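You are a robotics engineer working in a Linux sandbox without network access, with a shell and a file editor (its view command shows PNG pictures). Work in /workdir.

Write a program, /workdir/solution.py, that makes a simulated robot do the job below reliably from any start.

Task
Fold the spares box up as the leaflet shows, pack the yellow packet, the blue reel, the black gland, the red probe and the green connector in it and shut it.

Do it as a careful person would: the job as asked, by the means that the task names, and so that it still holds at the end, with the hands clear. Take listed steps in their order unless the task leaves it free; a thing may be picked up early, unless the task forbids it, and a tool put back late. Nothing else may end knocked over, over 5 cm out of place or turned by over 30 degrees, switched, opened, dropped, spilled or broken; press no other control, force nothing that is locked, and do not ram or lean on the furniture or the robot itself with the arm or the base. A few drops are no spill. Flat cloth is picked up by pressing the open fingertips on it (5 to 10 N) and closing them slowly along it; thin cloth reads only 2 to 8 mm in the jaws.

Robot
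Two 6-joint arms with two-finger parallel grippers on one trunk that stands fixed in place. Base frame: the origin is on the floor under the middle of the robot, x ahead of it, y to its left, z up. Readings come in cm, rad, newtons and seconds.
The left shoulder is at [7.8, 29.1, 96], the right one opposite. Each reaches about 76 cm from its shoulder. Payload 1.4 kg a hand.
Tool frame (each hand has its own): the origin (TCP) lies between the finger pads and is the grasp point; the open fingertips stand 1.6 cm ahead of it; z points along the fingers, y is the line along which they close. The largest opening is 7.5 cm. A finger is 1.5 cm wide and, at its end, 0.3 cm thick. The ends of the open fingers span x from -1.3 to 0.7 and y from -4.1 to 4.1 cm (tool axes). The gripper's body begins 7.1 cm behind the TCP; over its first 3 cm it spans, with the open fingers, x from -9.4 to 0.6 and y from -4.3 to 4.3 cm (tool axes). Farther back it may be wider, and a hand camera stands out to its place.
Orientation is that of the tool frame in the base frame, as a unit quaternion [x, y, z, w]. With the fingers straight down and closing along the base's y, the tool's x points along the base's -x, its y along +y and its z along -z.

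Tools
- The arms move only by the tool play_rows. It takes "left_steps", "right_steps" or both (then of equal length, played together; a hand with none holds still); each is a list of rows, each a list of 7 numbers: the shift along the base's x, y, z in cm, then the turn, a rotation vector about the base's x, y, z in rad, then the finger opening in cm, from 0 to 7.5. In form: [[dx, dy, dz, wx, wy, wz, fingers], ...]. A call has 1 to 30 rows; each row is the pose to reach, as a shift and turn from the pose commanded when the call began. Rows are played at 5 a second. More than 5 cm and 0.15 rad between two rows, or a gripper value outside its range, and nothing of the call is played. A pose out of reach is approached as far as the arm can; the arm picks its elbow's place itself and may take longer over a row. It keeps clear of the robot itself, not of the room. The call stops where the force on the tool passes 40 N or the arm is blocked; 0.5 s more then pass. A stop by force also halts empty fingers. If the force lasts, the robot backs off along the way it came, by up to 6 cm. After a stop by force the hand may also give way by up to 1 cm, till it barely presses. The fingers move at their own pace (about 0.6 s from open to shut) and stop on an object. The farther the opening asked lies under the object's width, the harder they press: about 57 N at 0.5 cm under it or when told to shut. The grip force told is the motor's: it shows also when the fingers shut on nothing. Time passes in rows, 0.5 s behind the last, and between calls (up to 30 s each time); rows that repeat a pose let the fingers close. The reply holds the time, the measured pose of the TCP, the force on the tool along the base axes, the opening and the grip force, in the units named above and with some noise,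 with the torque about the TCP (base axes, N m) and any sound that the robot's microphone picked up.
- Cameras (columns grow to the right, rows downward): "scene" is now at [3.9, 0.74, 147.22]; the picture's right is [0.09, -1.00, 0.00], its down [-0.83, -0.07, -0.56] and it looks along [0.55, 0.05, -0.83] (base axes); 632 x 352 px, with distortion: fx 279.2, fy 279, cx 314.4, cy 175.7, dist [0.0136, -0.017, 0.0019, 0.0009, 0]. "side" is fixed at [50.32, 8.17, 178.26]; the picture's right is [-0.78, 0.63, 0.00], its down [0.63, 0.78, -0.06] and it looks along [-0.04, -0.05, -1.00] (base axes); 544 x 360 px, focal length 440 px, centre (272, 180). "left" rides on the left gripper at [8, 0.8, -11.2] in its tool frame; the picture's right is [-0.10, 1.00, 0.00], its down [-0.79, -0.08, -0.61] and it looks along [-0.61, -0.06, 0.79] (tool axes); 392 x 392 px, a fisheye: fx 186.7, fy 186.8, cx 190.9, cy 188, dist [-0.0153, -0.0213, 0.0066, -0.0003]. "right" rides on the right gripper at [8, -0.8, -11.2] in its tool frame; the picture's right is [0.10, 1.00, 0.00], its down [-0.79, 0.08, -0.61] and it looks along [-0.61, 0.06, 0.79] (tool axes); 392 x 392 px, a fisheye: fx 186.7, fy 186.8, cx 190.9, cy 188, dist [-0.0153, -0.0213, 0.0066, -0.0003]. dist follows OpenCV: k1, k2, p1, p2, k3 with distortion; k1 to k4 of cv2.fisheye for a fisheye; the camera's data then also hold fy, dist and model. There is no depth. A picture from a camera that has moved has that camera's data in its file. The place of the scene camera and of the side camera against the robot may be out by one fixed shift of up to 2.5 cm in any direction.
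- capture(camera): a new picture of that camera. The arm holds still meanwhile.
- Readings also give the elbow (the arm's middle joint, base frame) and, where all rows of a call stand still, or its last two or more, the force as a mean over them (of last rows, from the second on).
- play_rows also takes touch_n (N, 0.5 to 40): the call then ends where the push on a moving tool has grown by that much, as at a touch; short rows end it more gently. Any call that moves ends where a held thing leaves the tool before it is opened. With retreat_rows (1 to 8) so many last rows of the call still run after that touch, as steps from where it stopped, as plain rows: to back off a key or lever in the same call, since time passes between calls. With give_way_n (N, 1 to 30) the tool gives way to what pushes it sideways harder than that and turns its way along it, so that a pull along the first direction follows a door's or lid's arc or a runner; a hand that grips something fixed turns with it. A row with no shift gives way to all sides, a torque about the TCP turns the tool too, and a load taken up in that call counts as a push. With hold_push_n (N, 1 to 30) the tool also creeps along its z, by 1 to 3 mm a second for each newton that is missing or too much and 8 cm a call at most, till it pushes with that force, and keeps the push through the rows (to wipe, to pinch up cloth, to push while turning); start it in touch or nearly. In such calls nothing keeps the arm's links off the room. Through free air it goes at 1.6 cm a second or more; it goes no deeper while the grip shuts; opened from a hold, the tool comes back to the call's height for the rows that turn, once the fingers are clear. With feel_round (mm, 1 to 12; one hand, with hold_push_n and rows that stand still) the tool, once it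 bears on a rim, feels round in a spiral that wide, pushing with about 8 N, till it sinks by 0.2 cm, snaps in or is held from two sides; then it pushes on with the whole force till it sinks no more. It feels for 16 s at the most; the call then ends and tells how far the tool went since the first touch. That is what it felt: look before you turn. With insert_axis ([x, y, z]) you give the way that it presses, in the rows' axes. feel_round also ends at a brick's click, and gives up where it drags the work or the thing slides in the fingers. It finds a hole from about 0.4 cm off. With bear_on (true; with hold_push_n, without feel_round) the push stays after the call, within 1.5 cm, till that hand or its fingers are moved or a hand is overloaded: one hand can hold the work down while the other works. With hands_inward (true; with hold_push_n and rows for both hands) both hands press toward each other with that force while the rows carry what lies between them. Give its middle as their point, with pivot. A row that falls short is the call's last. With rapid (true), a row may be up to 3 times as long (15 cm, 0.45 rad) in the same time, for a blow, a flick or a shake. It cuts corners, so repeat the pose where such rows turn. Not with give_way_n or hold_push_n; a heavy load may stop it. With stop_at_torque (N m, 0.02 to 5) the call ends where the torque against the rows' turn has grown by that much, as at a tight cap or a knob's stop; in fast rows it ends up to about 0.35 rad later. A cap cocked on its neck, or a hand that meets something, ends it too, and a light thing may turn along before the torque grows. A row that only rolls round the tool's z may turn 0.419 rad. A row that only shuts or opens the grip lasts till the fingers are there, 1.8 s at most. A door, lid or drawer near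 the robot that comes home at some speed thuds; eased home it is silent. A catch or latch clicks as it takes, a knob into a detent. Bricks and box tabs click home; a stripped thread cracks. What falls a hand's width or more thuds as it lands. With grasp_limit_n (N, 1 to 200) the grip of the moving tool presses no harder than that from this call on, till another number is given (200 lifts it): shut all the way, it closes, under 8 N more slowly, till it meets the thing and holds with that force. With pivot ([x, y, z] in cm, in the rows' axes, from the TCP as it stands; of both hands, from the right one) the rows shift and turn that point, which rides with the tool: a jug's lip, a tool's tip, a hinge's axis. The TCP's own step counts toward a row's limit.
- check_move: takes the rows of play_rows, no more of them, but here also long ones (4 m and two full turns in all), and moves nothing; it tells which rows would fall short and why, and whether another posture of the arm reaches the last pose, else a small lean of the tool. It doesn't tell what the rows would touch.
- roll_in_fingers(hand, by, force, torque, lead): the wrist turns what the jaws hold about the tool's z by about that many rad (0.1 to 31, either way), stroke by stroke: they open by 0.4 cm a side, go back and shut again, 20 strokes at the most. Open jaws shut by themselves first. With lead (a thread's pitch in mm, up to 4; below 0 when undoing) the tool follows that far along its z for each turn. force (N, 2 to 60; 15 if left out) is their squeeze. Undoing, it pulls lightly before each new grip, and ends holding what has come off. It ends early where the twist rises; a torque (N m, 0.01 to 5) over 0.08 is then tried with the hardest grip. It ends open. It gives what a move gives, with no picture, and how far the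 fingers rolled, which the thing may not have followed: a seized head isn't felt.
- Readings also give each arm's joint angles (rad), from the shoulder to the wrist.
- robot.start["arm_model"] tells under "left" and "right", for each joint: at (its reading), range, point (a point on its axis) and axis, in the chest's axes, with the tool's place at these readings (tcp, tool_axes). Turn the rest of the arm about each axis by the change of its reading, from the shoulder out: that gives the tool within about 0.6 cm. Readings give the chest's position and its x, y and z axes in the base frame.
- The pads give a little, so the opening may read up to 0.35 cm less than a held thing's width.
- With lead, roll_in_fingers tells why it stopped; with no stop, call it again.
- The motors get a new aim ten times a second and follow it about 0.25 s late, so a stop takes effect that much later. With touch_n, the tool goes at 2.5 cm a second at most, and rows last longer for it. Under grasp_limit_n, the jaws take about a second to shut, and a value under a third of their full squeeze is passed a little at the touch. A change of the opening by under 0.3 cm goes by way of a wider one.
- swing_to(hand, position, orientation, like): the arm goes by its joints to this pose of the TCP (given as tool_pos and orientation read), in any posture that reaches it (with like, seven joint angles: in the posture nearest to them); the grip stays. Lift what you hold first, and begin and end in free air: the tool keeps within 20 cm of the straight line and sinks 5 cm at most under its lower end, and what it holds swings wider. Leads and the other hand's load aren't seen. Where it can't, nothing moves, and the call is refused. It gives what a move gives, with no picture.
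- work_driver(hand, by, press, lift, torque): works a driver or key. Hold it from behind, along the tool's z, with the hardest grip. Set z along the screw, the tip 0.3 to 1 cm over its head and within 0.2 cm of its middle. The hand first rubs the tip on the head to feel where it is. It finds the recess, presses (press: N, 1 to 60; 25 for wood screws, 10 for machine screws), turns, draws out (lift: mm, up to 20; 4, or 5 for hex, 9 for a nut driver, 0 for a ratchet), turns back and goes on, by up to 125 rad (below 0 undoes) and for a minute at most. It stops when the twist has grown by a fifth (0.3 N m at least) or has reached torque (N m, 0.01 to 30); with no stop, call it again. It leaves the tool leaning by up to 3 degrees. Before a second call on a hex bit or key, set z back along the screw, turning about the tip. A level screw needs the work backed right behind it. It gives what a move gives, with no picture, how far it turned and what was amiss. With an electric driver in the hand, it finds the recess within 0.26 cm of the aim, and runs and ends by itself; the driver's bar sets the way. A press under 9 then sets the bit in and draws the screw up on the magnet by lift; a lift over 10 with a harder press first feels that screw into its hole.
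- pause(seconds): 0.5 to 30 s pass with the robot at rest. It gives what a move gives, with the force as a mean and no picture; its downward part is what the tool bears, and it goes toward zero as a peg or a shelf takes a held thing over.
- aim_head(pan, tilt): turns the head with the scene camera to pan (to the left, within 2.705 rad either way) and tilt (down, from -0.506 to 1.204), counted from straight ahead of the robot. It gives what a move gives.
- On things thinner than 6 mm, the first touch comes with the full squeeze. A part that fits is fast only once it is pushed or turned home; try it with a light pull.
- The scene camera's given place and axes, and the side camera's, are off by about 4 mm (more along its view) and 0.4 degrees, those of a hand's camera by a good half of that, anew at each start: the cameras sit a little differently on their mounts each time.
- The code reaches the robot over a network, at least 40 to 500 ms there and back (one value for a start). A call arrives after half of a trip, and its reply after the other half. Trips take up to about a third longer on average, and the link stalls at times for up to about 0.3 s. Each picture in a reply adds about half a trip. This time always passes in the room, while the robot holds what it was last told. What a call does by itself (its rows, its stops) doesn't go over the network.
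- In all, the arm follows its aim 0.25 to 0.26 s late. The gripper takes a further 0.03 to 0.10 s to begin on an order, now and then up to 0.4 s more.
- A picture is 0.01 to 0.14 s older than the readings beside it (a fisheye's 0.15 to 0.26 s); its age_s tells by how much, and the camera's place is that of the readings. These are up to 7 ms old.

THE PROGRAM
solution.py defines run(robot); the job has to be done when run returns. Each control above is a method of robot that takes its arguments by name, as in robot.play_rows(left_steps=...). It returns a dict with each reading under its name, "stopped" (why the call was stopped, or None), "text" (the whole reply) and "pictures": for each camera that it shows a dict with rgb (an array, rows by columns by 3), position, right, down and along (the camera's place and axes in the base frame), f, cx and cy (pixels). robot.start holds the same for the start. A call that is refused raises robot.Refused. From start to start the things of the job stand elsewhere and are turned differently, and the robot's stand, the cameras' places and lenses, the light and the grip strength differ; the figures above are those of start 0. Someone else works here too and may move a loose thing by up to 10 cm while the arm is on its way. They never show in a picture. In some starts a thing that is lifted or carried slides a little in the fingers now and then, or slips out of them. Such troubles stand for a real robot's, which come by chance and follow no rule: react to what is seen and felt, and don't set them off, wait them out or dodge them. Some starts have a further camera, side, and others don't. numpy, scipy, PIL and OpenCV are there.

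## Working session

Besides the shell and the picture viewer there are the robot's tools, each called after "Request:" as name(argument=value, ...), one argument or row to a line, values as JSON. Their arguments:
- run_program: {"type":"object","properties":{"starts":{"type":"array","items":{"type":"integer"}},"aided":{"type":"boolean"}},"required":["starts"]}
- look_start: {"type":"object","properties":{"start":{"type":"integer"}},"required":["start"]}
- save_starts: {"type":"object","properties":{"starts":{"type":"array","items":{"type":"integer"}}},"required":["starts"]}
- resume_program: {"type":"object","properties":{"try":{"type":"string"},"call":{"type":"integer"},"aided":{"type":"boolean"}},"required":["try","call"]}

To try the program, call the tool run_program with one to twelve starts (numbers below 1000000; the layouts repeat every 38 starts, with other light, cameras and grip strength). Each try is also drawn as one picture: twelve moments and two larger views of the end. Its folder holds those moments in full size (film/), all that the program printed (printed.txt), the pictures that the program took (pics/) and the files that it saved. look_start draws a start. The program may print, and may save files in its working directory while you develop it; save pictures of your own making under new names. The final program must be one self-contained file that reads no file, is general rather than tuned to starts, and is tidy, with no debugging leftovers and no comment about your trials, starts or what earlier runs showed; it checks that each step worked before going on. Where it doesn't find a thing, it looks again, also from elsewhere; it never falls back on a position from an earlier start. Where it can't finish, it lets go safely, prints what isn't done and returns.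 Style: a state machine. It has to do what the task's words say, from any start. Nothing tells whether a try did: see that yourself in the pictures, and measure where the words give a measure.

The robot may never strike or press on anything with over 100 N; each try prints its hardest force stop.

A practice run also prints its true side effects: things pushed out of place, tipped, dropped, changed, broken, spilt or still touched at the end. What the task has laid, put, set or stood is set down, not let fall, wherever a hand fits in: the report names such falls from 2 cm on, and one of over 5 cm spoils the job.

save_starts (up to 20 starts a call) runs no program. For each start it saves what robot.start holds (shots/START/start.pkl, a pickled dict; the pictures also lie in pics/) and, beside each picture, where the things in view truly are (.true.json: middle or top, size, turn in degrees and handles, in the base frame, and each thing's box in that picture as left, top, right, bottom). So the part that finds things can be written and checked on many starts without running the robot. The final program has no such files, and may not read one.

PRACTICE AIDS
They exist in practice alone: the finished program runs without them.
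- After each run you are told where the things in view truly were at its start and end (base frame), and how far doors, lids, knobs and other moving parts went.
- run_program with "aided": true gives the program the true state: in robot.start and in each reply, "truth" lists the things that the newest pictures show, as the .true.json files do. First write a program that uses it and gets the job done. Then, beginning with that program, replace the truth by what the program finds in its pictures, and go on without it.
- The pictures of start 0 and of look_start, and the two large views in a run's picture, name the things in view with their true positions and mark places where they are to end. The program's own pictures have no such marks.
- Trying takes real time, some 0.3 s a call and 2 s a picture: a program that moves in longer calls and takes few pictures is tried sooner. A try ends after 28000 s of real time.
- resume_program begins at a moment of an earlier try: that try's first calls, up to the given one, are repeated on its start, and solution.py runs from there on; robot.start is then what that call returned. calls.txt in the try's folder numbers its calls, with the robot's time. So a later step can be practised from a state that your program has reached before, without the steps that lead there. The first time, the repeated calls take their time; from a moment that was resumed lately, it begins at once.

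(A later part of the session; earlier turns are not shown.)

```bash
cd /workdir && cat p/3_box* p/4_see*
```

```text
# ------------------------------------------------------------------ the box

@dataclass(frozen=True)
class Panel:
    """A part of the blank as it lies flat: the middle of its hinge, the way it extends and its outline."""
    name: str
    parent: str
    hinge: tuple
    out: tuple
    length: float
    outline: tuple


def panels():
    def across(name, parent, start, length, *half):
        outline = half + tuple((-x, y) for x, y in reversed(half))
        return Panel(name, parent, (0, start, CARD / 2), (0, np.sign(start), 0), length, outline)

    def beside(name, parent, hinge, out, length, *outline):
        return Panel(f'{side} {name}', parent, (sx * hinge[0], hinge[1], CARD / 2), (sx * out[0], out[1], 0), length,
                     tuple((sx * x, y) for x, y in outline))

    yield across('base', None, -7.15, 0, (9.15, -7.15), (9.15, 7.15))
    yield across('front wall', 'base', -7.15, 5.13, (9.2, -12.28), (9.2, -7.15))
    yield across('wall top', 'front wall', -12.28, 5.57, (8.85, -12.93), (8.85, -12.28))
    yield across('inner wall', 'wall top', -12.93, 4.92, (3.3, -17.85), (3.6, -18.15), (6.6, -18.15), (6.9, -17.85),
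                 (8.55, -17.85), (8.85, -12.93))
    yield across('back wall', 'base', 7.15, 5.12, (9.2, 7.15), (9.2, 12.27))
    yield across('lid', 'back wall', 12.27, 13.3, (8.68, 12.27), (8.68, 25.57))
    yield across('flap', 'lid', 25.57, 4.33, (8.15, 25.57), (7, 29.9))
    for side, sx in (('left', -1), ('right', 1)):
        yield beside('side', 'base', (9.15, 0), (1, 0), 5.1, (9.15, -6.83), (14.25, -6.83), (14.25, 6.83), (9.15, 6.83))
        for end, sy in (('front', -1), ('back', 1)):
            yield beside(f'{end} ear', f'{side} side', (11.8, 6.83 * sy), (0, sy), 5.92, (9.6, 6.83 * sy),
                         (14.05, 6.83 * sy), (14.05, 10.95 * sy), (13.1, 12.75 * sy), (9.6, 12.75 * sy))
        yield beside('wing', 'lid', (8.68, 20.5), (1, 0), 4.27, (8.68, 13.15), (9.7, 13.35), (10.5, 13.9), (11.5, 15.1),
                     (12.95, 17.7), (12.95, 23.3), (8.68, 24.85))


PANELS = {panel.name: panel for panel in panels()}
HINGES = list(PANELS)[1:]


@dataclass
class Edges:
    """Points on the panels' outlines, each with the directions along the edge, out of the panel and off its face."""
    panel: np.ndarray
    point: np.ndarray
    along: np.ndarray
    outward: np.ndarray
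    normal: np.ndarray
    cut: np.ndarray     # a free edge, not a hinge

    def __getitem__(self, which):
        return Edges(*(values[which] for values in vars(self).values()))


def flat_edges(spacing):
    rows = []
    for number, panel in enumerate(PANELS.values()):
        corners = np.array([(x, y, CARD / 2) for x, y in panel.outline])
        sense = np.sign(np.cross(corners, np.roll(corners, -1, 0))[:, 2].sum())
        for start, end in zip(corners, np.roll(corners, -1, 0)):
            count, along = int(norm(end - start) / spacing), unit(end - start)
            outward = sense * np.cross(along, Z)
            for share in (np.arange(count) + 0.5) / max(count, 1):
                point = start + (end - start) * share
                beyond = tuple(point[:2] + 0.1 * outward[:2])
                cut = all(cv2.pointPolygonTest(np.float32(other.outline), beyond, False) < 0 for other in PANELS.values())
                rows.append((number, point, along, outward, Z, cut))
    return Edges(*map(np.array, zip(*rows)))


EDGES, FEW_EDGES = flat_edges(0.55), flat_edges(0.8)


def millimetres(points):
    """The cells of SHAPES that points of the flat blank fall in."""
    return np.clip((np.asarray(points)[..., :2] + (15.55, 21.05)) * 10, 0, (309, 519)).astype(np.int32)


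SHAPES = np.array([cv2.fillPoly(np.zeros((520, 310), np.uint8), [millimetres(panel.outline)], 1)
                   for panel in PANELS.values()])


class Box:
    """Where the box stands and how far each hinge is folded."""

    def __init__(self, T, angles=None):
        self.pose = T
        self.angles = dict.fromkeys(HINGES, 0.0) | (angles or {})
        self.panel_poses = self.unfold()

    def changed(self, T=None, angles=None):
        return Box(self.pose if T is None else T, self.angles | (angles or {}))

    def unfold(self):
        poses = {'base': self.pose}
        for name in HINGES:
            panel = PANELS[name]
            R = rotation(vec(panel.out[1], -panel.out[0], 0) * np.radians(self.angles[name]))
            poses[name] = poses[panel.parent] @ pose(R, panel.hinge - R @ panel.hinge)
        return np.array(list(poses.values()))

    def place(self, edges):
        """The flat blank's edges where they are now."""
        T = self.panel_poses[edges.panel]
        point, along, outward, normal = (np.einsum('nij,nj->ni', T[:, :3, :3], v)
                                         for v in (edges.point, edges.along, edges.outward, edges.normal))
        return Edges(edges.panel, point + T[:, :3, 3], along, outward, normal, edges.cut)

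    def hides(self, edges, eye):
        """Which of these placed edges lie behind another panel."""
        R, origin = self.panel_poses[:, :3, :3], self.panel_poses[:, None, :3] @ (0, 0, CARD / 2, 1)
        eyes, points = (eye - origin) @ R, (edges.point - origin) @ R
        share = points[..., 2] / (points[..., 2] - eyes[..., 2] + 1e-9)
        panel, edge = np.nonzero((share > 0.004) & (share < 1) & (np.arange(len(R))[:, None] != edges.panel))
        x, y = millimetres(points[panel, edge] + (eyes[panel, 0] - points[panel, edge]) * share[panel, edge, None]).T
        return np.bincount(edge, SHAPES[panel, y, x], len(edges.point)) > 0

    def way(self, point, R, gap=None, push=(0, 0, 0), at=TIP):
        """A waypoint given in the box frame."""
        axes = self.pose[:3, :3]
        return Way.to(apply(self.pose, point), axes @ R, gap, axes @ push, at)


# ------------------------------------------------------------------ seeing

class View:
    """A picture with its camera. Colours are taken against the table's, which has no pinkness in any shade."""

    def __init__(self, picture, arm):
        u, _, vt = np.linalg.svd(np.array([picture['right'], picture['down'], picture['along']], float).T)
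        self.arm, self.reading = arm, arm.reading() if arm else None
        self.pose = self.nominal = pose(u @ vt, picture['position'])
        self.focal, self.centre = vec(picture['f'], picture.get('fy', picture['f'])), vec(picture['cx'], picture['cy'])
        self.fisheye, self.distortion = picture.get('model') == 'fisheye', picture.get('dist', np.zeros(5))
        self.rgb = cv2.GaussianBlur(picture['rgb'].astype(np.float32), (0, 0), 0.6)
        red, green, blue = np.log(cv2.blur(self.rgb, (5, 5)) + 1).transpose(2, 0, 1)
        greenness = (green - (red + blue) / 2) * (green > 4.4)
        table = greenness > min(0.1, np.percentile(greenness, 97) - 0.04)
        self.colour = self.rgb / np.median(self.rgb[table], 0)
        self.light = self.colour.mean(2)
        self.pink = self.colour @ np.float32([0.5, -1, 0.5])
        self.table = ((np.abs(self.pink) < 0.05 * self.light) & (self.light > 0.55) &
                      (np.abs(self.colour[..., 0] - self.colour[..., 2]) < 0.14 * self.light))
        hue = self.pink / (self.light + 0.05)
        self.cues = np.dstack([np.log(self.light + 0.05), hue, np.clip((hue - 0.05) / 0.025, -1, 1) * (self.light > 0.45)])

    def pixels(self, points):
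        """The picture coordinates of points in the camera's frame."""
        k, (x, y, z) = self.distortion, np.moveaxis(points, -1, 0)
        if self.fisheye:
            radius = np.hypot(x, y) + 1e-9
            angle = np.arctan2(radius, z)
            scale = angle * np.polyval([k[3], k[2], k[1], k[0], 1], np.minimum(angle ** 2, 2)) / radius
            x, y = x * scale, y * scale
        else:
            x, y = x / np.maximum(z, 1), y / np.maximum(z, 1)
            square = np.minimum(x * x + y * y, 3)
            scale = np.polyval([k[4], k[1], k[0], 1], square)
            x, y = (x * scale + 2 * k[2] * x * y + k[3] * (square + 2 * x * x),
                    y * scale + 2 * k[3] * x * y + k[2] * (square + 2 * y * y))
        return np.stack([x, y], -1) * self.focal + self.centre

    def project(self, points, T=None):
        T = self.pose if T is None else T
        return self.pixels((points - T[:3, 3]) @ T[:3, :3])


def sample(image, pixels):
    """The image's values at these picture coordinates, and zero outside it."""
    grid = np.float32(pixels - 0.5).reshape(-1, pixels.shape[-2], 2)
    values = cv2.remap(image, grid, None, cv2.INTER_LINEAR, borderMode=cv2.BORDER_CONSTANT)
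    return values.reshape(pixels.shape[:-1] + image.shape[2:])


def fill(view, edges, pixels):
    """The mask of the panels whose edges appear at these pixels."""
    mask, corners = np.zeros(view.light.shape, np.uint8), np.int32((pixels - 0.5) * 16)
    for number in range(len(PANELS)):
        cv2.fillPoly(mask, [corners[edges.panel == number]], 255, cv2.LINE_8, 4)
    return mask


def box_mask(view, box):
    return fill(view, EDGES, view.project(box.place(EDGES).point))


def crossings(view, edges):
    """The edges' pixels, and the directions in the picture that lead across them and off their panels."""
    pixels = view.project(edges.point)
    along = unit(view.project(edges.point + 0.05 * edges.along) - pixels)
    across = along[:, ::-1] * (1, -1)
    outward = view.project(edges.point + 0.05 * edges.outward) - pixels
    return pixels, across * np.sign((outward * across).sum(1))[:, None]


@dataclass
class Outline:
    """Where a picture shows the box against the table: the edges, and the lines they were found on."""
    view: View
    edges: Edges
    across: np.ndarray
    found: np.ndarray
    expected: int

    def misfit(self, box, camera=None):
        pixels = self.view.project(box.place(self.edges).point, camera)
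        return ((pixels - self.found) * self.across).sum(1)


def find_outline(view, box, reach):
    """Looks for the box's outline up to that many pixels from where it is expected."""
    edges = box.place(EDGES)
    pixels, across = crossings(view, edges)
    face = np.sign(((view.project(edges.point + 0.05 * edges.normal) - pixels) * across).sum(1))[:, None] * CARD / 2
    pixels = view.project(edges.point + face * edges.normal)
    line = pixels[:, None] + across[:, None] * vec(2, 3.5, 5)[:, None]
    free = (sample(box_mask(view, box), line).max(1) < 100) & (sample(view.light, line).min(1) > 0.5)
    edges, pixels, across = replace(EDGES, point=EDGES.point + face * Z)[free], pixels[free], across[free]
    if not free.any():
        return Outline(view, edges, across, pixels, 0)
    offsets = np.arange(-reach - 3, reach + 3.01, 0.25)
    line = pixels[:, None] + across[:, None] * offsets[:, None]
    pink, light, offsets = sample(view.pink, line), sample(view.light, line), offsets[12:-12]
    inner, outer = np.s_[:, :-24], np.s_[:, 24:]
    border = ((pink[inner] > 0.06 * light[inner]) & (light[inner] > 0.6) &
              (np.abs(pink[outer]) < 0.04 * light[outer]) & (light[outer] > 0.55))
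    step = border * np.maximum(pink[:, 8:-16] - pink[:, 16:-8], 0)
    best = (step * np.exp(-0.5 * (offsets / reach) ** 2)).argmax(1)
    peak = step[np.arange(len(best)), best]
    weight = np.maximum(step - peak[:, None] / 2, 0) * (np.abs(offsets - offsets[best][:, None]) < 2.1)
    found = pixels + across * ((weight @ offsets) / (weight.sum(1) + 1e-9))[:, None]
    good = (peak > 0.02) & (best > 0) & (best < len(offsets) - 1)
    return Outline(view, edges[good], across[good], found[good], int(free.sum()))


def slopes(function, x, scales):
    """A function's values and their derivatives."""
    values = function(x)
    steps = np.diag(scales * 1e-3)
    return values, np.array([(function(x + step) - values) / step.sum() for step in steps]).T


def improve(misfit, x, scales, tolerance, rounds=3):
    """Robust least squares for small parameters of about the given scales; misfits beyond the tolerance count less."""
    values, jacobian = slopes(misfit, x, scales)
    change = np.zeros(len(x))
    for left in range(rounds, 0, -1):
        weight = 1 / (1 + ((values + jacobian @ change) / (tolerance * left)) ** 2) / tolerance ** 2
        change = -np.linalg.solve(jacobian.T @ (jacobian * weight[:, None]) + np.diag(scales ** -2),
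                                  jacobian.T @ (weight * values) + x / scales ** 2)
    return x + change


PLAN_CELL = 0.5
PLAN = np.stack(np.broadcast_arrays(np.arange(5, 95, PLAN_CELL)[:, None], np.arange(-80, 75, PLAN_CELL), TABLE), -1)


def search_box(view, box, turns, within=np.inf):
    """The box moved to where its shape fits the picture best, tried at these turns."""
    pixels = view.project(PLAN)
    light, pink = sample(view.light, pixels), sample(view.pink, pixels)
    card = np.float32((pink > 0.06 * light) & (light > 1.1)) - np.float32((np.abs(pink) < 0.04 * light) & (light > 0.55))
    shape = np.float32(sample(box_mask(view, box), pixels) > 127)
    middle = (box.pose[:3, 3] - PLAN[0, 0])[1::-1] / PLAN_CELL
    half, best = 72, (-np.inf, box)
    card = np.pad(card, half)
    allowed = norm(PLAN - box.pose[:3, 3]) < within
    for angle in turns:
        warp = cv2.getRotationMatrix2D(tuple(middle), angle, 1)
        warp[:, 2] += half - middle
        inside = cv2.warpAffine(shape, warp, (2 * half + 1,) * 2)
        template = 3 * inside - 2 * cv2.dilate(inside, np.ones((9, 9)))
        score = np.where(allowed, cv2.matchTemplate(card, template, cv2.TM_CCORR), -np.inf)
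        if score.max() > best[0]:
            place = PLAN.reshape(-1, 3)[score.argmax()]
            best = score.max(), box.changed(pose(turn(Z, angle) @ box.pose[:3, :3], place))
    return best[1]


def fit_box(views, box, reaches=(9, 5, 3), hinges=()):
    """The box moved, and these hinges bent, until its outline fits the pictures; and the share of it that was found."""
    def changed(x):
        return box.changed(box.pose @ pose(turn(Z, x[2]), (x[0], x[1], 0)),
                           {name: box.angles[name] + change for name, change in zip(hinges, x[3:])})

    def misfit(x):
        """Each picture may lie a little aside, and its blur may widen the outline."""
        fitted = changed(x)
        return np.concatenate([outline.misfit(fitted) + outline.across @ slack[:2] + slack[2]
                               for outline, slack in zip(outlines, x[3 + len(hinges):].reshape(-1, 3))])

    scales = np.concatenate([(3, 3, 8), [4] * len(hinges), *((0.2 if view.arm else 0.06,) * 2 + (0.3,) for view in views)])
    x = np.zeros(len(scales))
    for reach in reaches:
        outlines = [find_outline(view, changed(x), reach * (1.5 if view.arm else 1)) for view in views]
        x = improve(misfit, x, scales, max(0.8, reach / 4))
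    return changed(x), (np.abs(misfit(x)) < 1.2).sum() / max(1, sum(outline.expected for outline in outlines))


def likeness(views, box):
    """How well the pictures show this box: its cut edges as steps or dark lines, card within and table without."""
    edges, total = box.place(FEW_EDGES), 0
    for view in views:
        pixels, ahead = view.project(np.array([edges.point, edges.point + 0.05 * edges.along]))
        across = unit(ahead - pixels)[:, ::-1] * (1, -1)
        line = pixels[:, None] + across[:, None] * vec(-2.2, -1, 0, 1, 2.2)[:, None]
        shade, hue, card = sample(view.cues, line).T
        covered = sample(fill(view, edges, pixels), line[:, ::4]).T / 127.5 - 1
        step = np.hypot((shade[3] - shade[1]) / 0.1, (hue[3] - hue[1]) / 0.04)
        strength = np.minimum(np.maximum(step, (shade[::4].min(0) - shade[2]) / 0.055), 3)
        seen = strength / (1 + strength) - 0.45
        seen = np.where(edges.cut, seen, 0.15 * np.maximum(seen, 0)) * ~box.hides(edges, view.pose[:3, 3])
        total += (seen + 0.5 * np.minimum(covered * card[::4], 0).sum(0)) @ (shade.max(0) > -0.95)
    return total


def folds(name):
    """The angles that a hinge may have, with those of the hinges that are judged along with it."""
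    if name == 'front wall':
        return [{name: wall, 'wall top': 0.46 * roll, 'inner wall': 0.54 * roll}
                for wall in np.linspace(0, 90, 13) for roll in range(12, 181, 7) if roll < 60 + 1.5 * wall]
    if name == 'back wall':
        return [{name: wall, 'lid': slope - wall}
                for wall in range(0, 89, 8) for slope in range(0, 186, 3) if -6 < slope - wall < min(100, 1.2 * wall + 15)]
    return [{name: angle} for angle in range(-20 if 'ear' in name else 0, 110, 4) if name not in ('inner wall', 'lid')]


def measure(views, box, hoped):
    """The box as the pictures show it and the share of its outline that fits, given how it was and the angles
    hoped for at the hinges that were worked on."""
    def best(boxes):
        return max(boxes, key=partial(likeness, views))

    guesses = [box, box.changed(None, hoped)][:1 + bool(hoped)]
    fits = [fit_box(views, guess) for guess in guesses]
    if max(share for _, share in fits) < 0.64:
        fits += [fit_box(views, search_box(views[0], guess, np.arange(-21, 22, 3), 11)) for guess in guesses]
    box = best(box for box, _ in fits)
    for name in hoped:
        box = best([box, *(box.changed(None, angles) for angles in folds(name))])
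    box, _ = fit_box(views, box, (4,))
    for step, name in product((4, 2), hoped):
        box = best(box.changed(None, {name: box.angles[name] + change}) for change in (0, -step, step))
    return fit_box(views, box, (3, 3), list(hoped))
```

```bash
cd /workdir && cat p/5_cal* p/6_bench* src/devjob.py
```

```text
# ------------------------------------------------------------------ calibration

class Calibration:
    """The errors of arms and cameras, found from pictures of the flat blank and from touching it."""

    HEAD_ERRORS = np.r_[1.5, 1.5, 1.5, np.radians([0.4] * 3)]

    def __init__(self, rig, box):
        self.rig, self.first_guess, self.box = rig, box, box
        self.scales = np.r_[3, 3, 2, 1, 1, 1, self.HEAD_ERRORS, Arm.ERRORS, Arm.ERRORS]
        self.errors = np.zeros(len(self.scales))
        self.outlines, self.touches = [], []

    def add_view(self, view):
        """Moves the view's camera until the blank's outline fits, and keeps that outline."""
        box, scales = self.box, np.r_[2, 2, 2, np.radians([4] * 3)]
        view.pose = box.pose @ inverse(search_box(view, box, np.arange(-9, 10, 3), 9).pose) @ view.pose
        for reach in (14, 8, 4, 3):
            outline = find_outline(view, box, reach)
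            if len(outline.found) < 50:
                return False

            def camera(x):
                return box.pose @ nudge(x) @ inverse(box.pose) @ view.pose

            view.pose = camera(improve(lambda x: outline.misfit(box, camera(x)), np.zeros(6), scales, reach / 4))
        good = np.abs(outline.misfit(box)) < 1.2
        if good.sum() < 70 or good.mean() < 0.8:
            return False
        self.outlines.append(Outline(view, outline.edges[good], outline.across[good], outline.found[good], good.sum()))
        return True

    def add_touch(self, arm, push):
        self.touches.append((arm, arm.reading(), push))

    def misfits(self, errors):
        """Adopts the errors. Returns what they leave unexplained of each outline and touch."""
        place, blur, head, left, right = np.split(errors, (3, 6, 12, 12 + len(Arm.ERRORS)))
        self.box = self.first_guess.changed(self.first_guess.pose @ pose(turn(Z, place[2]), (*place[:2], 0)))
        self.rig.head = nudge(head)
        self.rig.left.set_errors(left)
        self.rig.right.set_errors(right)
        cameras = [None, *self.rig.arms]
        return ([outline.misfit(self.box, self.rig.camera_pose(outline.view)) + blur[cameras.index(outline.view.arm)]
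                 for outline in self.outlines] +
                [100 * (apply(arm.pose(push, reading), TIP)[2:] - TABLE - CARD) for arm, reading, push in self.touches])

    def solve(self, rounds=1):
        for _ in range(rounds):
            self.errors = improve(lambda x: np.concatenate(self.misfits(x)), self.errors, self.scales, 5, 5)
        return [np.sqrt(np.mean(misfit ** 2)) for misfit in self.misfits(self.errors)][:len(self.outlines)]

    def finish(self):
        """Solves without the pictures that disagree with the others. Tells whether enough are left."""
        while max(misfits := self.solve(2)) > 2:
            del self.outlines[np.argmax(misfits)]
        counts = Counter(outline.view.arm for outline in self.outlines)
        return counts[None] > 0 and min(counts[arm] for arm in self.rig.arms) >= 6


# ------------------------------------------------------------------ the bench

@dataclass(frozen=True)
class Part:
    """A thing to pack: its length, width and height, and its place in the box (X counted toward the robot)."""
    name: str
    size: tuple
    slot: tuple
    round: bool = False


PARTS = (Part('yellow packet', (5.6, 3.4, 2.0), (-3.6, -2.4)), Part('blue reel', (5.2, 5.2, 1.8), (-3.0, 3.0), True),
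         Part('black gland', (4.2, 2.6, 2.3), (4.0, 3.9)), Part('red probe', (6.6, 2.3, 2.0), (3.7, -2.9)),
         Part('green connector', (4.7, 1.5, 2.1), (3.8, 0.4)))

CAMERA = vec(8, 0, -11.2)           # a hand's camera in the tool frame
SIGHT = unit(vec(-0.14, 0, 1))      # the middle of what it sees past the fingers


def looking(eye, target, azimuth):
    """The waypoint that has the hand's camera at the eye and the target in sight."""
    R, sight = facing(azimuth), unit(target - eye)
    R = turn(np.cross(R @ SIGHT, sight), np.degrees(np.arccos(R @ SIGHT @ sight))) @ R
    return Way.to(eye, R, WIDE, at=CAMERA)


class Bench:
    """What is known of the table, the box and the parts, and the looking that finds it out."""

    # For the left arm: where its camera is put for calibration, and which way it faces.
    STATIONS = ((28, 20, 104, -20), (34, 32, 100, -75), (26, 2, 103, 0), (44, 26, 102, -110), (30, 0, 101, 25),
                (39, 12, 103, -60), (22, 26, 98, -45), (40, 14, 106, 40), (28, -2, 101, -30), (40, 22, 101, -10),
                (34, 10, 98, -95), (24, 12, 96, 20))

    def __init__(self, rig):
        self.rig = rig
        self.box = None
        self.places = {}    # each part's pose on the table, with X along its length
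        self.room = self.front_edge = self.left_edge = self.leaflet = None

    @property
    def sense(self):
        """1 if the box has its lid to the robot's right and its right side toward the robot, else -1."""
        return -np.sign(self.box.pose[0, 0])

    def overview(self):
        """A picture from the head with the arms out of the way."""
        self.rig.travel({arm: Way.to(vec(36, 33 * arm.side, 107), facing(0, 35)) for arm in self.rig.arms})
        return self.rig.view()

    def find_blank(self):
        for pan in (0, 0.4, -0.4):
            self.rig.take(self.rig.robot.aim_head(pan=pan, tilt=1.0))
            view = self.overview()
            box, share = fit_box([view], search_box(view, Box(table_pose(45, 0, 0)), np.arange(0, 360, 4)))
            if share > 0.55:
                self.box = box
                self.map_table(view)
                return view
        raise Stuck('the flat box is not to be seen')

    def map_table(self, view):
        """Finds the table's edges, the leaflet's foot and how much free room there is round each spot."""
        pixels = view.project(PLAN)
        blank = cv2.dilate(sample(box_mask(view, self.box), pixels), np.ones((5, 5))) > 127
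        bare = cv2.morphologyEx(sample(np.uint8(view.table) * 255, pixels), cv2.MORPH_OPEN, np.ones((3, 3))) > 127
        free = cv2.morphologyEx(np.uint8(bare | blank), cv2.MORPH_CLOSE, np.ones((3, 3)))
        labels = cv2.connectedComponents(free, connectivity=4)[1]
        free = labels == np.bincount(labels[blank]).argmax()
        self.room = cv2.distanceTransform(np.uint8(np.pad(free, 1)), cv2.DIST_L2, 5)[1:-1, 1:-1] * PLAN_CELL
        x, y = PLAN[..., 0], PLAN[..., 1]
        ahead = np.abs(y[0]) < 32
        self.front_edge = np.percentile(np.where(free, x, 99).min(0)[ahead], 60)
        self.left_edge = np.median(np.where(free, y, -99).max(1)[np.abs(x[:, 0] - self.front_edge - 20) < 15])
        self.rig.shelf = vec(self.front_edge + 24, self.left_edge + 1)
        far = np.where(free & ahead, x, 0).max(0)
        far = np.where((far > 50) & (y[0] < self.left_edge - 3), far, 99)
        self.rig.horizon = y[0], -cv2.dilate(-far, np.ones((7, 1))).ravel()
        self.leaflet = np.percentile(far[np.abs(y[0]) < 22], 20)

    def calibrate(self, overview):
        """Tells whether the arms and cameras could be calibrated on the flat blank."""
        rig, calibration = self.rig, Calibration(self.rig, self.box)
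        calibration.add_view(overview)
        for arm in rig.arms:
            for number, (x, y, z, azimuth) in enumerate(self.STATIONS):
                way = looking(vec(x, y * arm.side, z), apply(self.box.pose, (0, 6, 0)), azimuth * arm.side)
                if arm.margin([way]) > 0.7:
                    arm.travel(way)
                    arm.go(way, hold=1)
                    if calibration.add_view(rig.view(arm)) and number < 3:
                        calibration.solve()
            overview = self.overview()
            calibration.add_view(overview)
        if not calibration.finish():
            return False
        for arm in rig.arms:
            def plan(y, tilt):
                point = apply(calibration.box.pose, (0, y, CARD))
                return [Way.to(point, facing(bearing(point - arm.chain.shoulder), tilt), 0, -14 * Z)]

            way, = arm.plan(plan, product(vec(-4, -14, 8, 20) * arm.side * self.sense, (10, 25, 40)), 2)
            arm.press(way)
            calibration.add_touch(arm, way.push)
            arm.rise()
            self.overview()
        calibration.solve(2)
        self.box = calibration.box
        overview.pose = rig.camera_pose(overview)
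        self.map_table(overview)
        return True

    def watch(self):
        """Pictures of the box from the head and from both its ends."""
        goals = {}
        for arm in self.rig.arms:
            middle = apply(self.box.pose, (0, 4, 0))
            point = vec(np.clip(middle[0] - 6, 30, 38), np.clip(middle[1], -10, 10) + 26 * arm.side, 92)
            goals[arm] = Way.to(point, facing(-80 * arm.side, 35))
        self.rig.travel(goals)
        return [self.rig.view(arm) for arm in (None, *self.rig.arms)]

    def look(self, *hinges):
        """Measures anew where the box stands and how far these hinges are folded."""
        views = self.watch()
        self.box = self.measure(views, self.box, hinges)
"dev harness: truth overrides + logging"
import sys,os,time,pickle,traceback,zlib; sys.path.insert(0,'/workdir/src')
import final
from final import *
np.set_printoptions(precision=1,suppress=True,linewidth=200)
TN={h:'spares box '+h.replace('wing','lid wing').replace('flap','lid flap') for h in HINGES}
AB={h:''.join(w[0] for w in h.split()).upper() for h in HINGES}; AB['flap']='FL'; AB['lid']='LID'
KNOWN=set(pickle.load(open('/workdir/shots/0/start.pkl','rb')))|{'truth'}
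START=int(os.getcwd().split('start')[-1].split('_')[0]) if 'start' in os.getcwd() else 33
class D: T={}; fresh=set(); G=np.eye(4); log=[]; job=None; usetruth=True; n=0
def P(*a,**k): print(*a,**k,flush=True)
_take=Rig.take
def take(s,r):
    D.n+=1
    for t in r.get('truth',[]): D.T[t['name']]=t; D.fresh.add(t['name'])
    odd=[k+': '+str(v)[:150] for k,v in r.items() if k not in KNOWN and 'mean' not in k and 'allow a turn' not in k and 'stop' not in k and k!='taken']
    if odd: P('   !',D.n,str(odd).split('can: ')[-1].replace('the arm would meet','meets').replace('(1 is at the shoulder)','')[:110])
    if r['stopped']: P('   STOP',D.n,r['stopped'][11:80],r['left_force'],r['right_force'])
    return _take(s,r)
Rig.take=take
_move=Rig.move
def move(s,paths,*a,**k):
    err=None; D.moving=True
    try: return _move(s,paths,*a,**k)
    finally:
        fr=sys._getframe(1); names=[]
        while fr and len(names)<5: names.append(fr.f_code.co_name); fr=fr.f_back
        R=s.readings
        with open('trace.pkl','ab') as f: pickle.dump(dict(n=D.n,t=R['clock'],who=names,box=D.job.bench.box and D.job.bench.box.pose,k=k,text=R['text'][:0],stop=R['stopped'],
          arms={x.name:dict(goal=(paths[x][-1].pose,paths[x][-1].gap,paths[x][-1].push,paths[x][-1].at) if x in paths else None,pose=x.pose(paths[x][-1].push if x in paths else np.zeros(3)),cmd=x.command,read=x.reading(),gap=x.gap,ff=x.read('finger_force'),force=x.read('force'),q=x.read('joint angles')) for x in s.arms}),f)
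Rig.move=move
def truebox():
    b=D.T['spares box']; yaw=b['yaw']; c=vec(*b['centre']); e=[]
    for n,y in (('lid flap',25.57),('lid',12.27),('inner wall',-12.93)):
        t=D.T.get('spares box '+n)
        if t and t['name'] in D.fresh:
            d=turn(Z,-yaw)@(vec(*t['pivot'])-c)
            if abs(d[1]-y)<.3: e.append((-d[0]/y,y*y))
    if e: yaw+=np.clip(np.degrees(sum(a*w for a,w in e)/(60+sum(w for a,w in e))),-.5,.5)
    return D.G@table_pose(c[0],c[1],yaw)
def trueangles():
    A={h:D.T[TN[h]]['now'] for h in HINGES if TN[h] in D.T}
    for n,k,L in (('lid','back wall',5.12),('wall top','front wall',5.13)):
        if TN[k] not in D.fresh and TN[n] in D.fresh and 'spares box' in D.fresh:
            b=D.T['spares box']; d=turn(Z,-b['yaw'])@(vec(*D.T[TN[n]]['pivot'])-vec(*b['centre'])); A[k]=D.T[TN[k]]['now']=bearing((abs(d[1])-7.15,d[2]))
    return A
def angstr(names=HINGES):
    A=trueangles(); b=D.T.get('spares box')
    return ' '.join('%s=%.0f%s'%(AB[h],A[h],'' if TN[h] in D.fresh else '?') for h in names if h in A and abs(A[h])>1.5)+(' @%.1f,%.1f,%.0f t%s'%(*b['centre'][:2],b['yaw']%360,b['tilt']) if b else '')
def trueplace(part):
    t=D.T[part.name]; return D.G@table_pose(*t['centre'][:2],t['yaw']+90*(t['size'][0]<t['size'][1]))
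_init=View.__init__
def init(s,p,arm): _init(s,p,arm); s.raw=p
View.__init__=init
def packv(v): return dict(pic={k:x for k,x in v.raw.items() if k!='rgb'},png=cv2.imencode('.png',v.raw['rgb'])[1],pose=v.pose,arm=v.arm and v.arm.name,tools=[a.pose() for a in D.job.rig.arms])
def log(kind,views,**k):
    with open('log.pkl','ab') as f: pickle.dump(dict(kind=kind,n=D.n,views=[packv(v) for v in views],T=dict(D.T),fresh=set(D.fresh),G=D.G,**k),f)
def snap(tag,names=HINGES,cams=(None,)):
    D.fresh=set(); rig=D.job.rig
    views=[rig.view(c) for c in cams]
    log('snap',views,tag=tag,true=(truebox(),trueangles()))
    P('    ',tag,angstr(names),'gap %.2f f%.0f'%(D.job.hands.front_arm.gap,D.job.hands.front_arm.read('finger_force')),rig.left.read('force'),rig.right.read('force'))
_cal=Bench.calibrate
def calibrate(s,ov):
    f='/workdir/cal/new_%d.pkl'%START
    if os.path.exists(f) and D.usetruth:
        c=Calibration(s.rig,s.box); c.first_guess,e=pickle.load(open(f,'rb')); c.first_guess=Box(c.first_guess); c.misfits(e); s.box=c.box; ov.pose=s.rig.camera_pose(ov); s.map_table(ov); ok=True
    else:
        ok=_cal(s,ov); c=D.cal
        P('cal',ok,Counter(o.view.arm and o.view.arm.name for o in c.outlines),'rms %.2f'%np.mean([np.sqrt(np.mean(m**2)) for m in c.misfits(c.errors)[:-2]]),[m.round(1) for m in c.misfits(c.errors)[-2:]])
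        if ok: pickle.dump((c.first_guess.pose,c.errors),open(f,'wb'))
    if 'spares box' in D.T:
        D.G=np.eye(4); D.G=s.box.pose@inverse(D.B0)
    P('table front %.1f left %.1f leaflet %.1f G'%(s.front_edge,s.left_edge,s.leaflet),(s.box.pose[:2,3]-D.B0[:2,3]) if 'spares box' in D.T else '','t=%.0f'%s.rig.readings['clock']); return ok
Bench.calibrate=calibrate
_ci=Calibration.__init__
def ci(s,*a): _ci(s,*a); D.cal=s
Calibration.__init__=ci
_fb=Bench.find_blank
def fb(s):
    v=_fb(s)
    if 'spares box' in D.T: D.G=np.eye(4); D.B0=truebox()
    return v
Bench.find_blank=fb
def look(s,*hinges):
    D.fresh=set(); views=s.watch(); before=s.box; A=trueangles(); T=truebox()
    log('look',views,before=(before.pose,before.angles),hinges=hinges,true=(T,A))
    box,n,share=fit_box(views,before.changed(None,A)); e=difference(T,box.pose)
    bad=norm(e[:3])>.45 or abs(e[5])>.025
    if D.T['spares box']['tilt']>8: raise Stuck('box tipped '+angstr())
    s.box=box.changed(T) if bad else box
    P('  look %.0fs'%s.rig.readings['clock'],angstr(),'| fit %.2f %.2f %.1f n%d %.2f'%(e[0],e[1],np.degrees(e[5]),n,share),'BAD'*int(bad))
def find_parts(s,parts):
    D.fresh=set(); v=s.overview(); s.map_table(v) if max(s.box.angles.values())<5 else None; log('parts',[v],box=(s.box.pose,s.box.angles))
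    for p in parts: s.places[p]=trueplace(p)
def locate(s,part,arm):
    D.fresh=set(); v=s.rig.view(arm); log('locate',[v],part=part.name,expected=s.places[part]); old=s.places[part]; new=trueplace(part)
    if part.round: new[:3,:3]=old[:3,:3]
    if new[:3,0]@old[:3,0]<0: new=new@pose(turn(Z,180))
    s.places[part]=new; return True
def aid(): Bench.look,Bench.find_parts,Bench.locate=look,find_parts,locate
def traced(cls,name):
    f=getattr(cls,name)
    def g(s,*a,**k):
        P(name,*[x.name if hasattr(x,'name') else np.round(x,1) if isinstance(x,(float,np.floating)) else '' if isinstance(x,(Way,np.ndarray)) else x for x in a]); r=f(s,*a,**k)
        if isinstance(r,(bool,np.bool_)): P('   ->',r)
        return r
    setattr(cls,name,g)
for n in 'drag pinch_up push_over fold_ear roll_front lock_front press_wall_top raise_lid lower_lid tuck_flap pick put'.split(): traced(Hands,n)
traced(Job,'recover'); traced(Job,'set_aside')
_choose=Arm.choose
def choose(s,plan,options,enough=1.5):
    o,m=_choose(s,plan,options,enough)
    if m<1 or len(o)>2: P('   <%s %s %.1f>'%(s.name,tuple(np.round(x,1).item() if not isinstance(x,str) else x for x in o),m))
    return o,m
Arm.choose=choose
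def main(robot,cls=Job):
    t=time.time()
    for x in robot.start.get('truth',[]): D.T[x['name']]=x
    try: D.job=cls(robot); D.job.run()
    except Stuck as e: P('STUCK',e)
    except Exception: P(traceback.format_exc())
    P('END sim %.0f real %.0f cpu %.0f'%(D.job.rig.readings['clock'],time.time()-t,time.process_time()),'\n'*3000)
```

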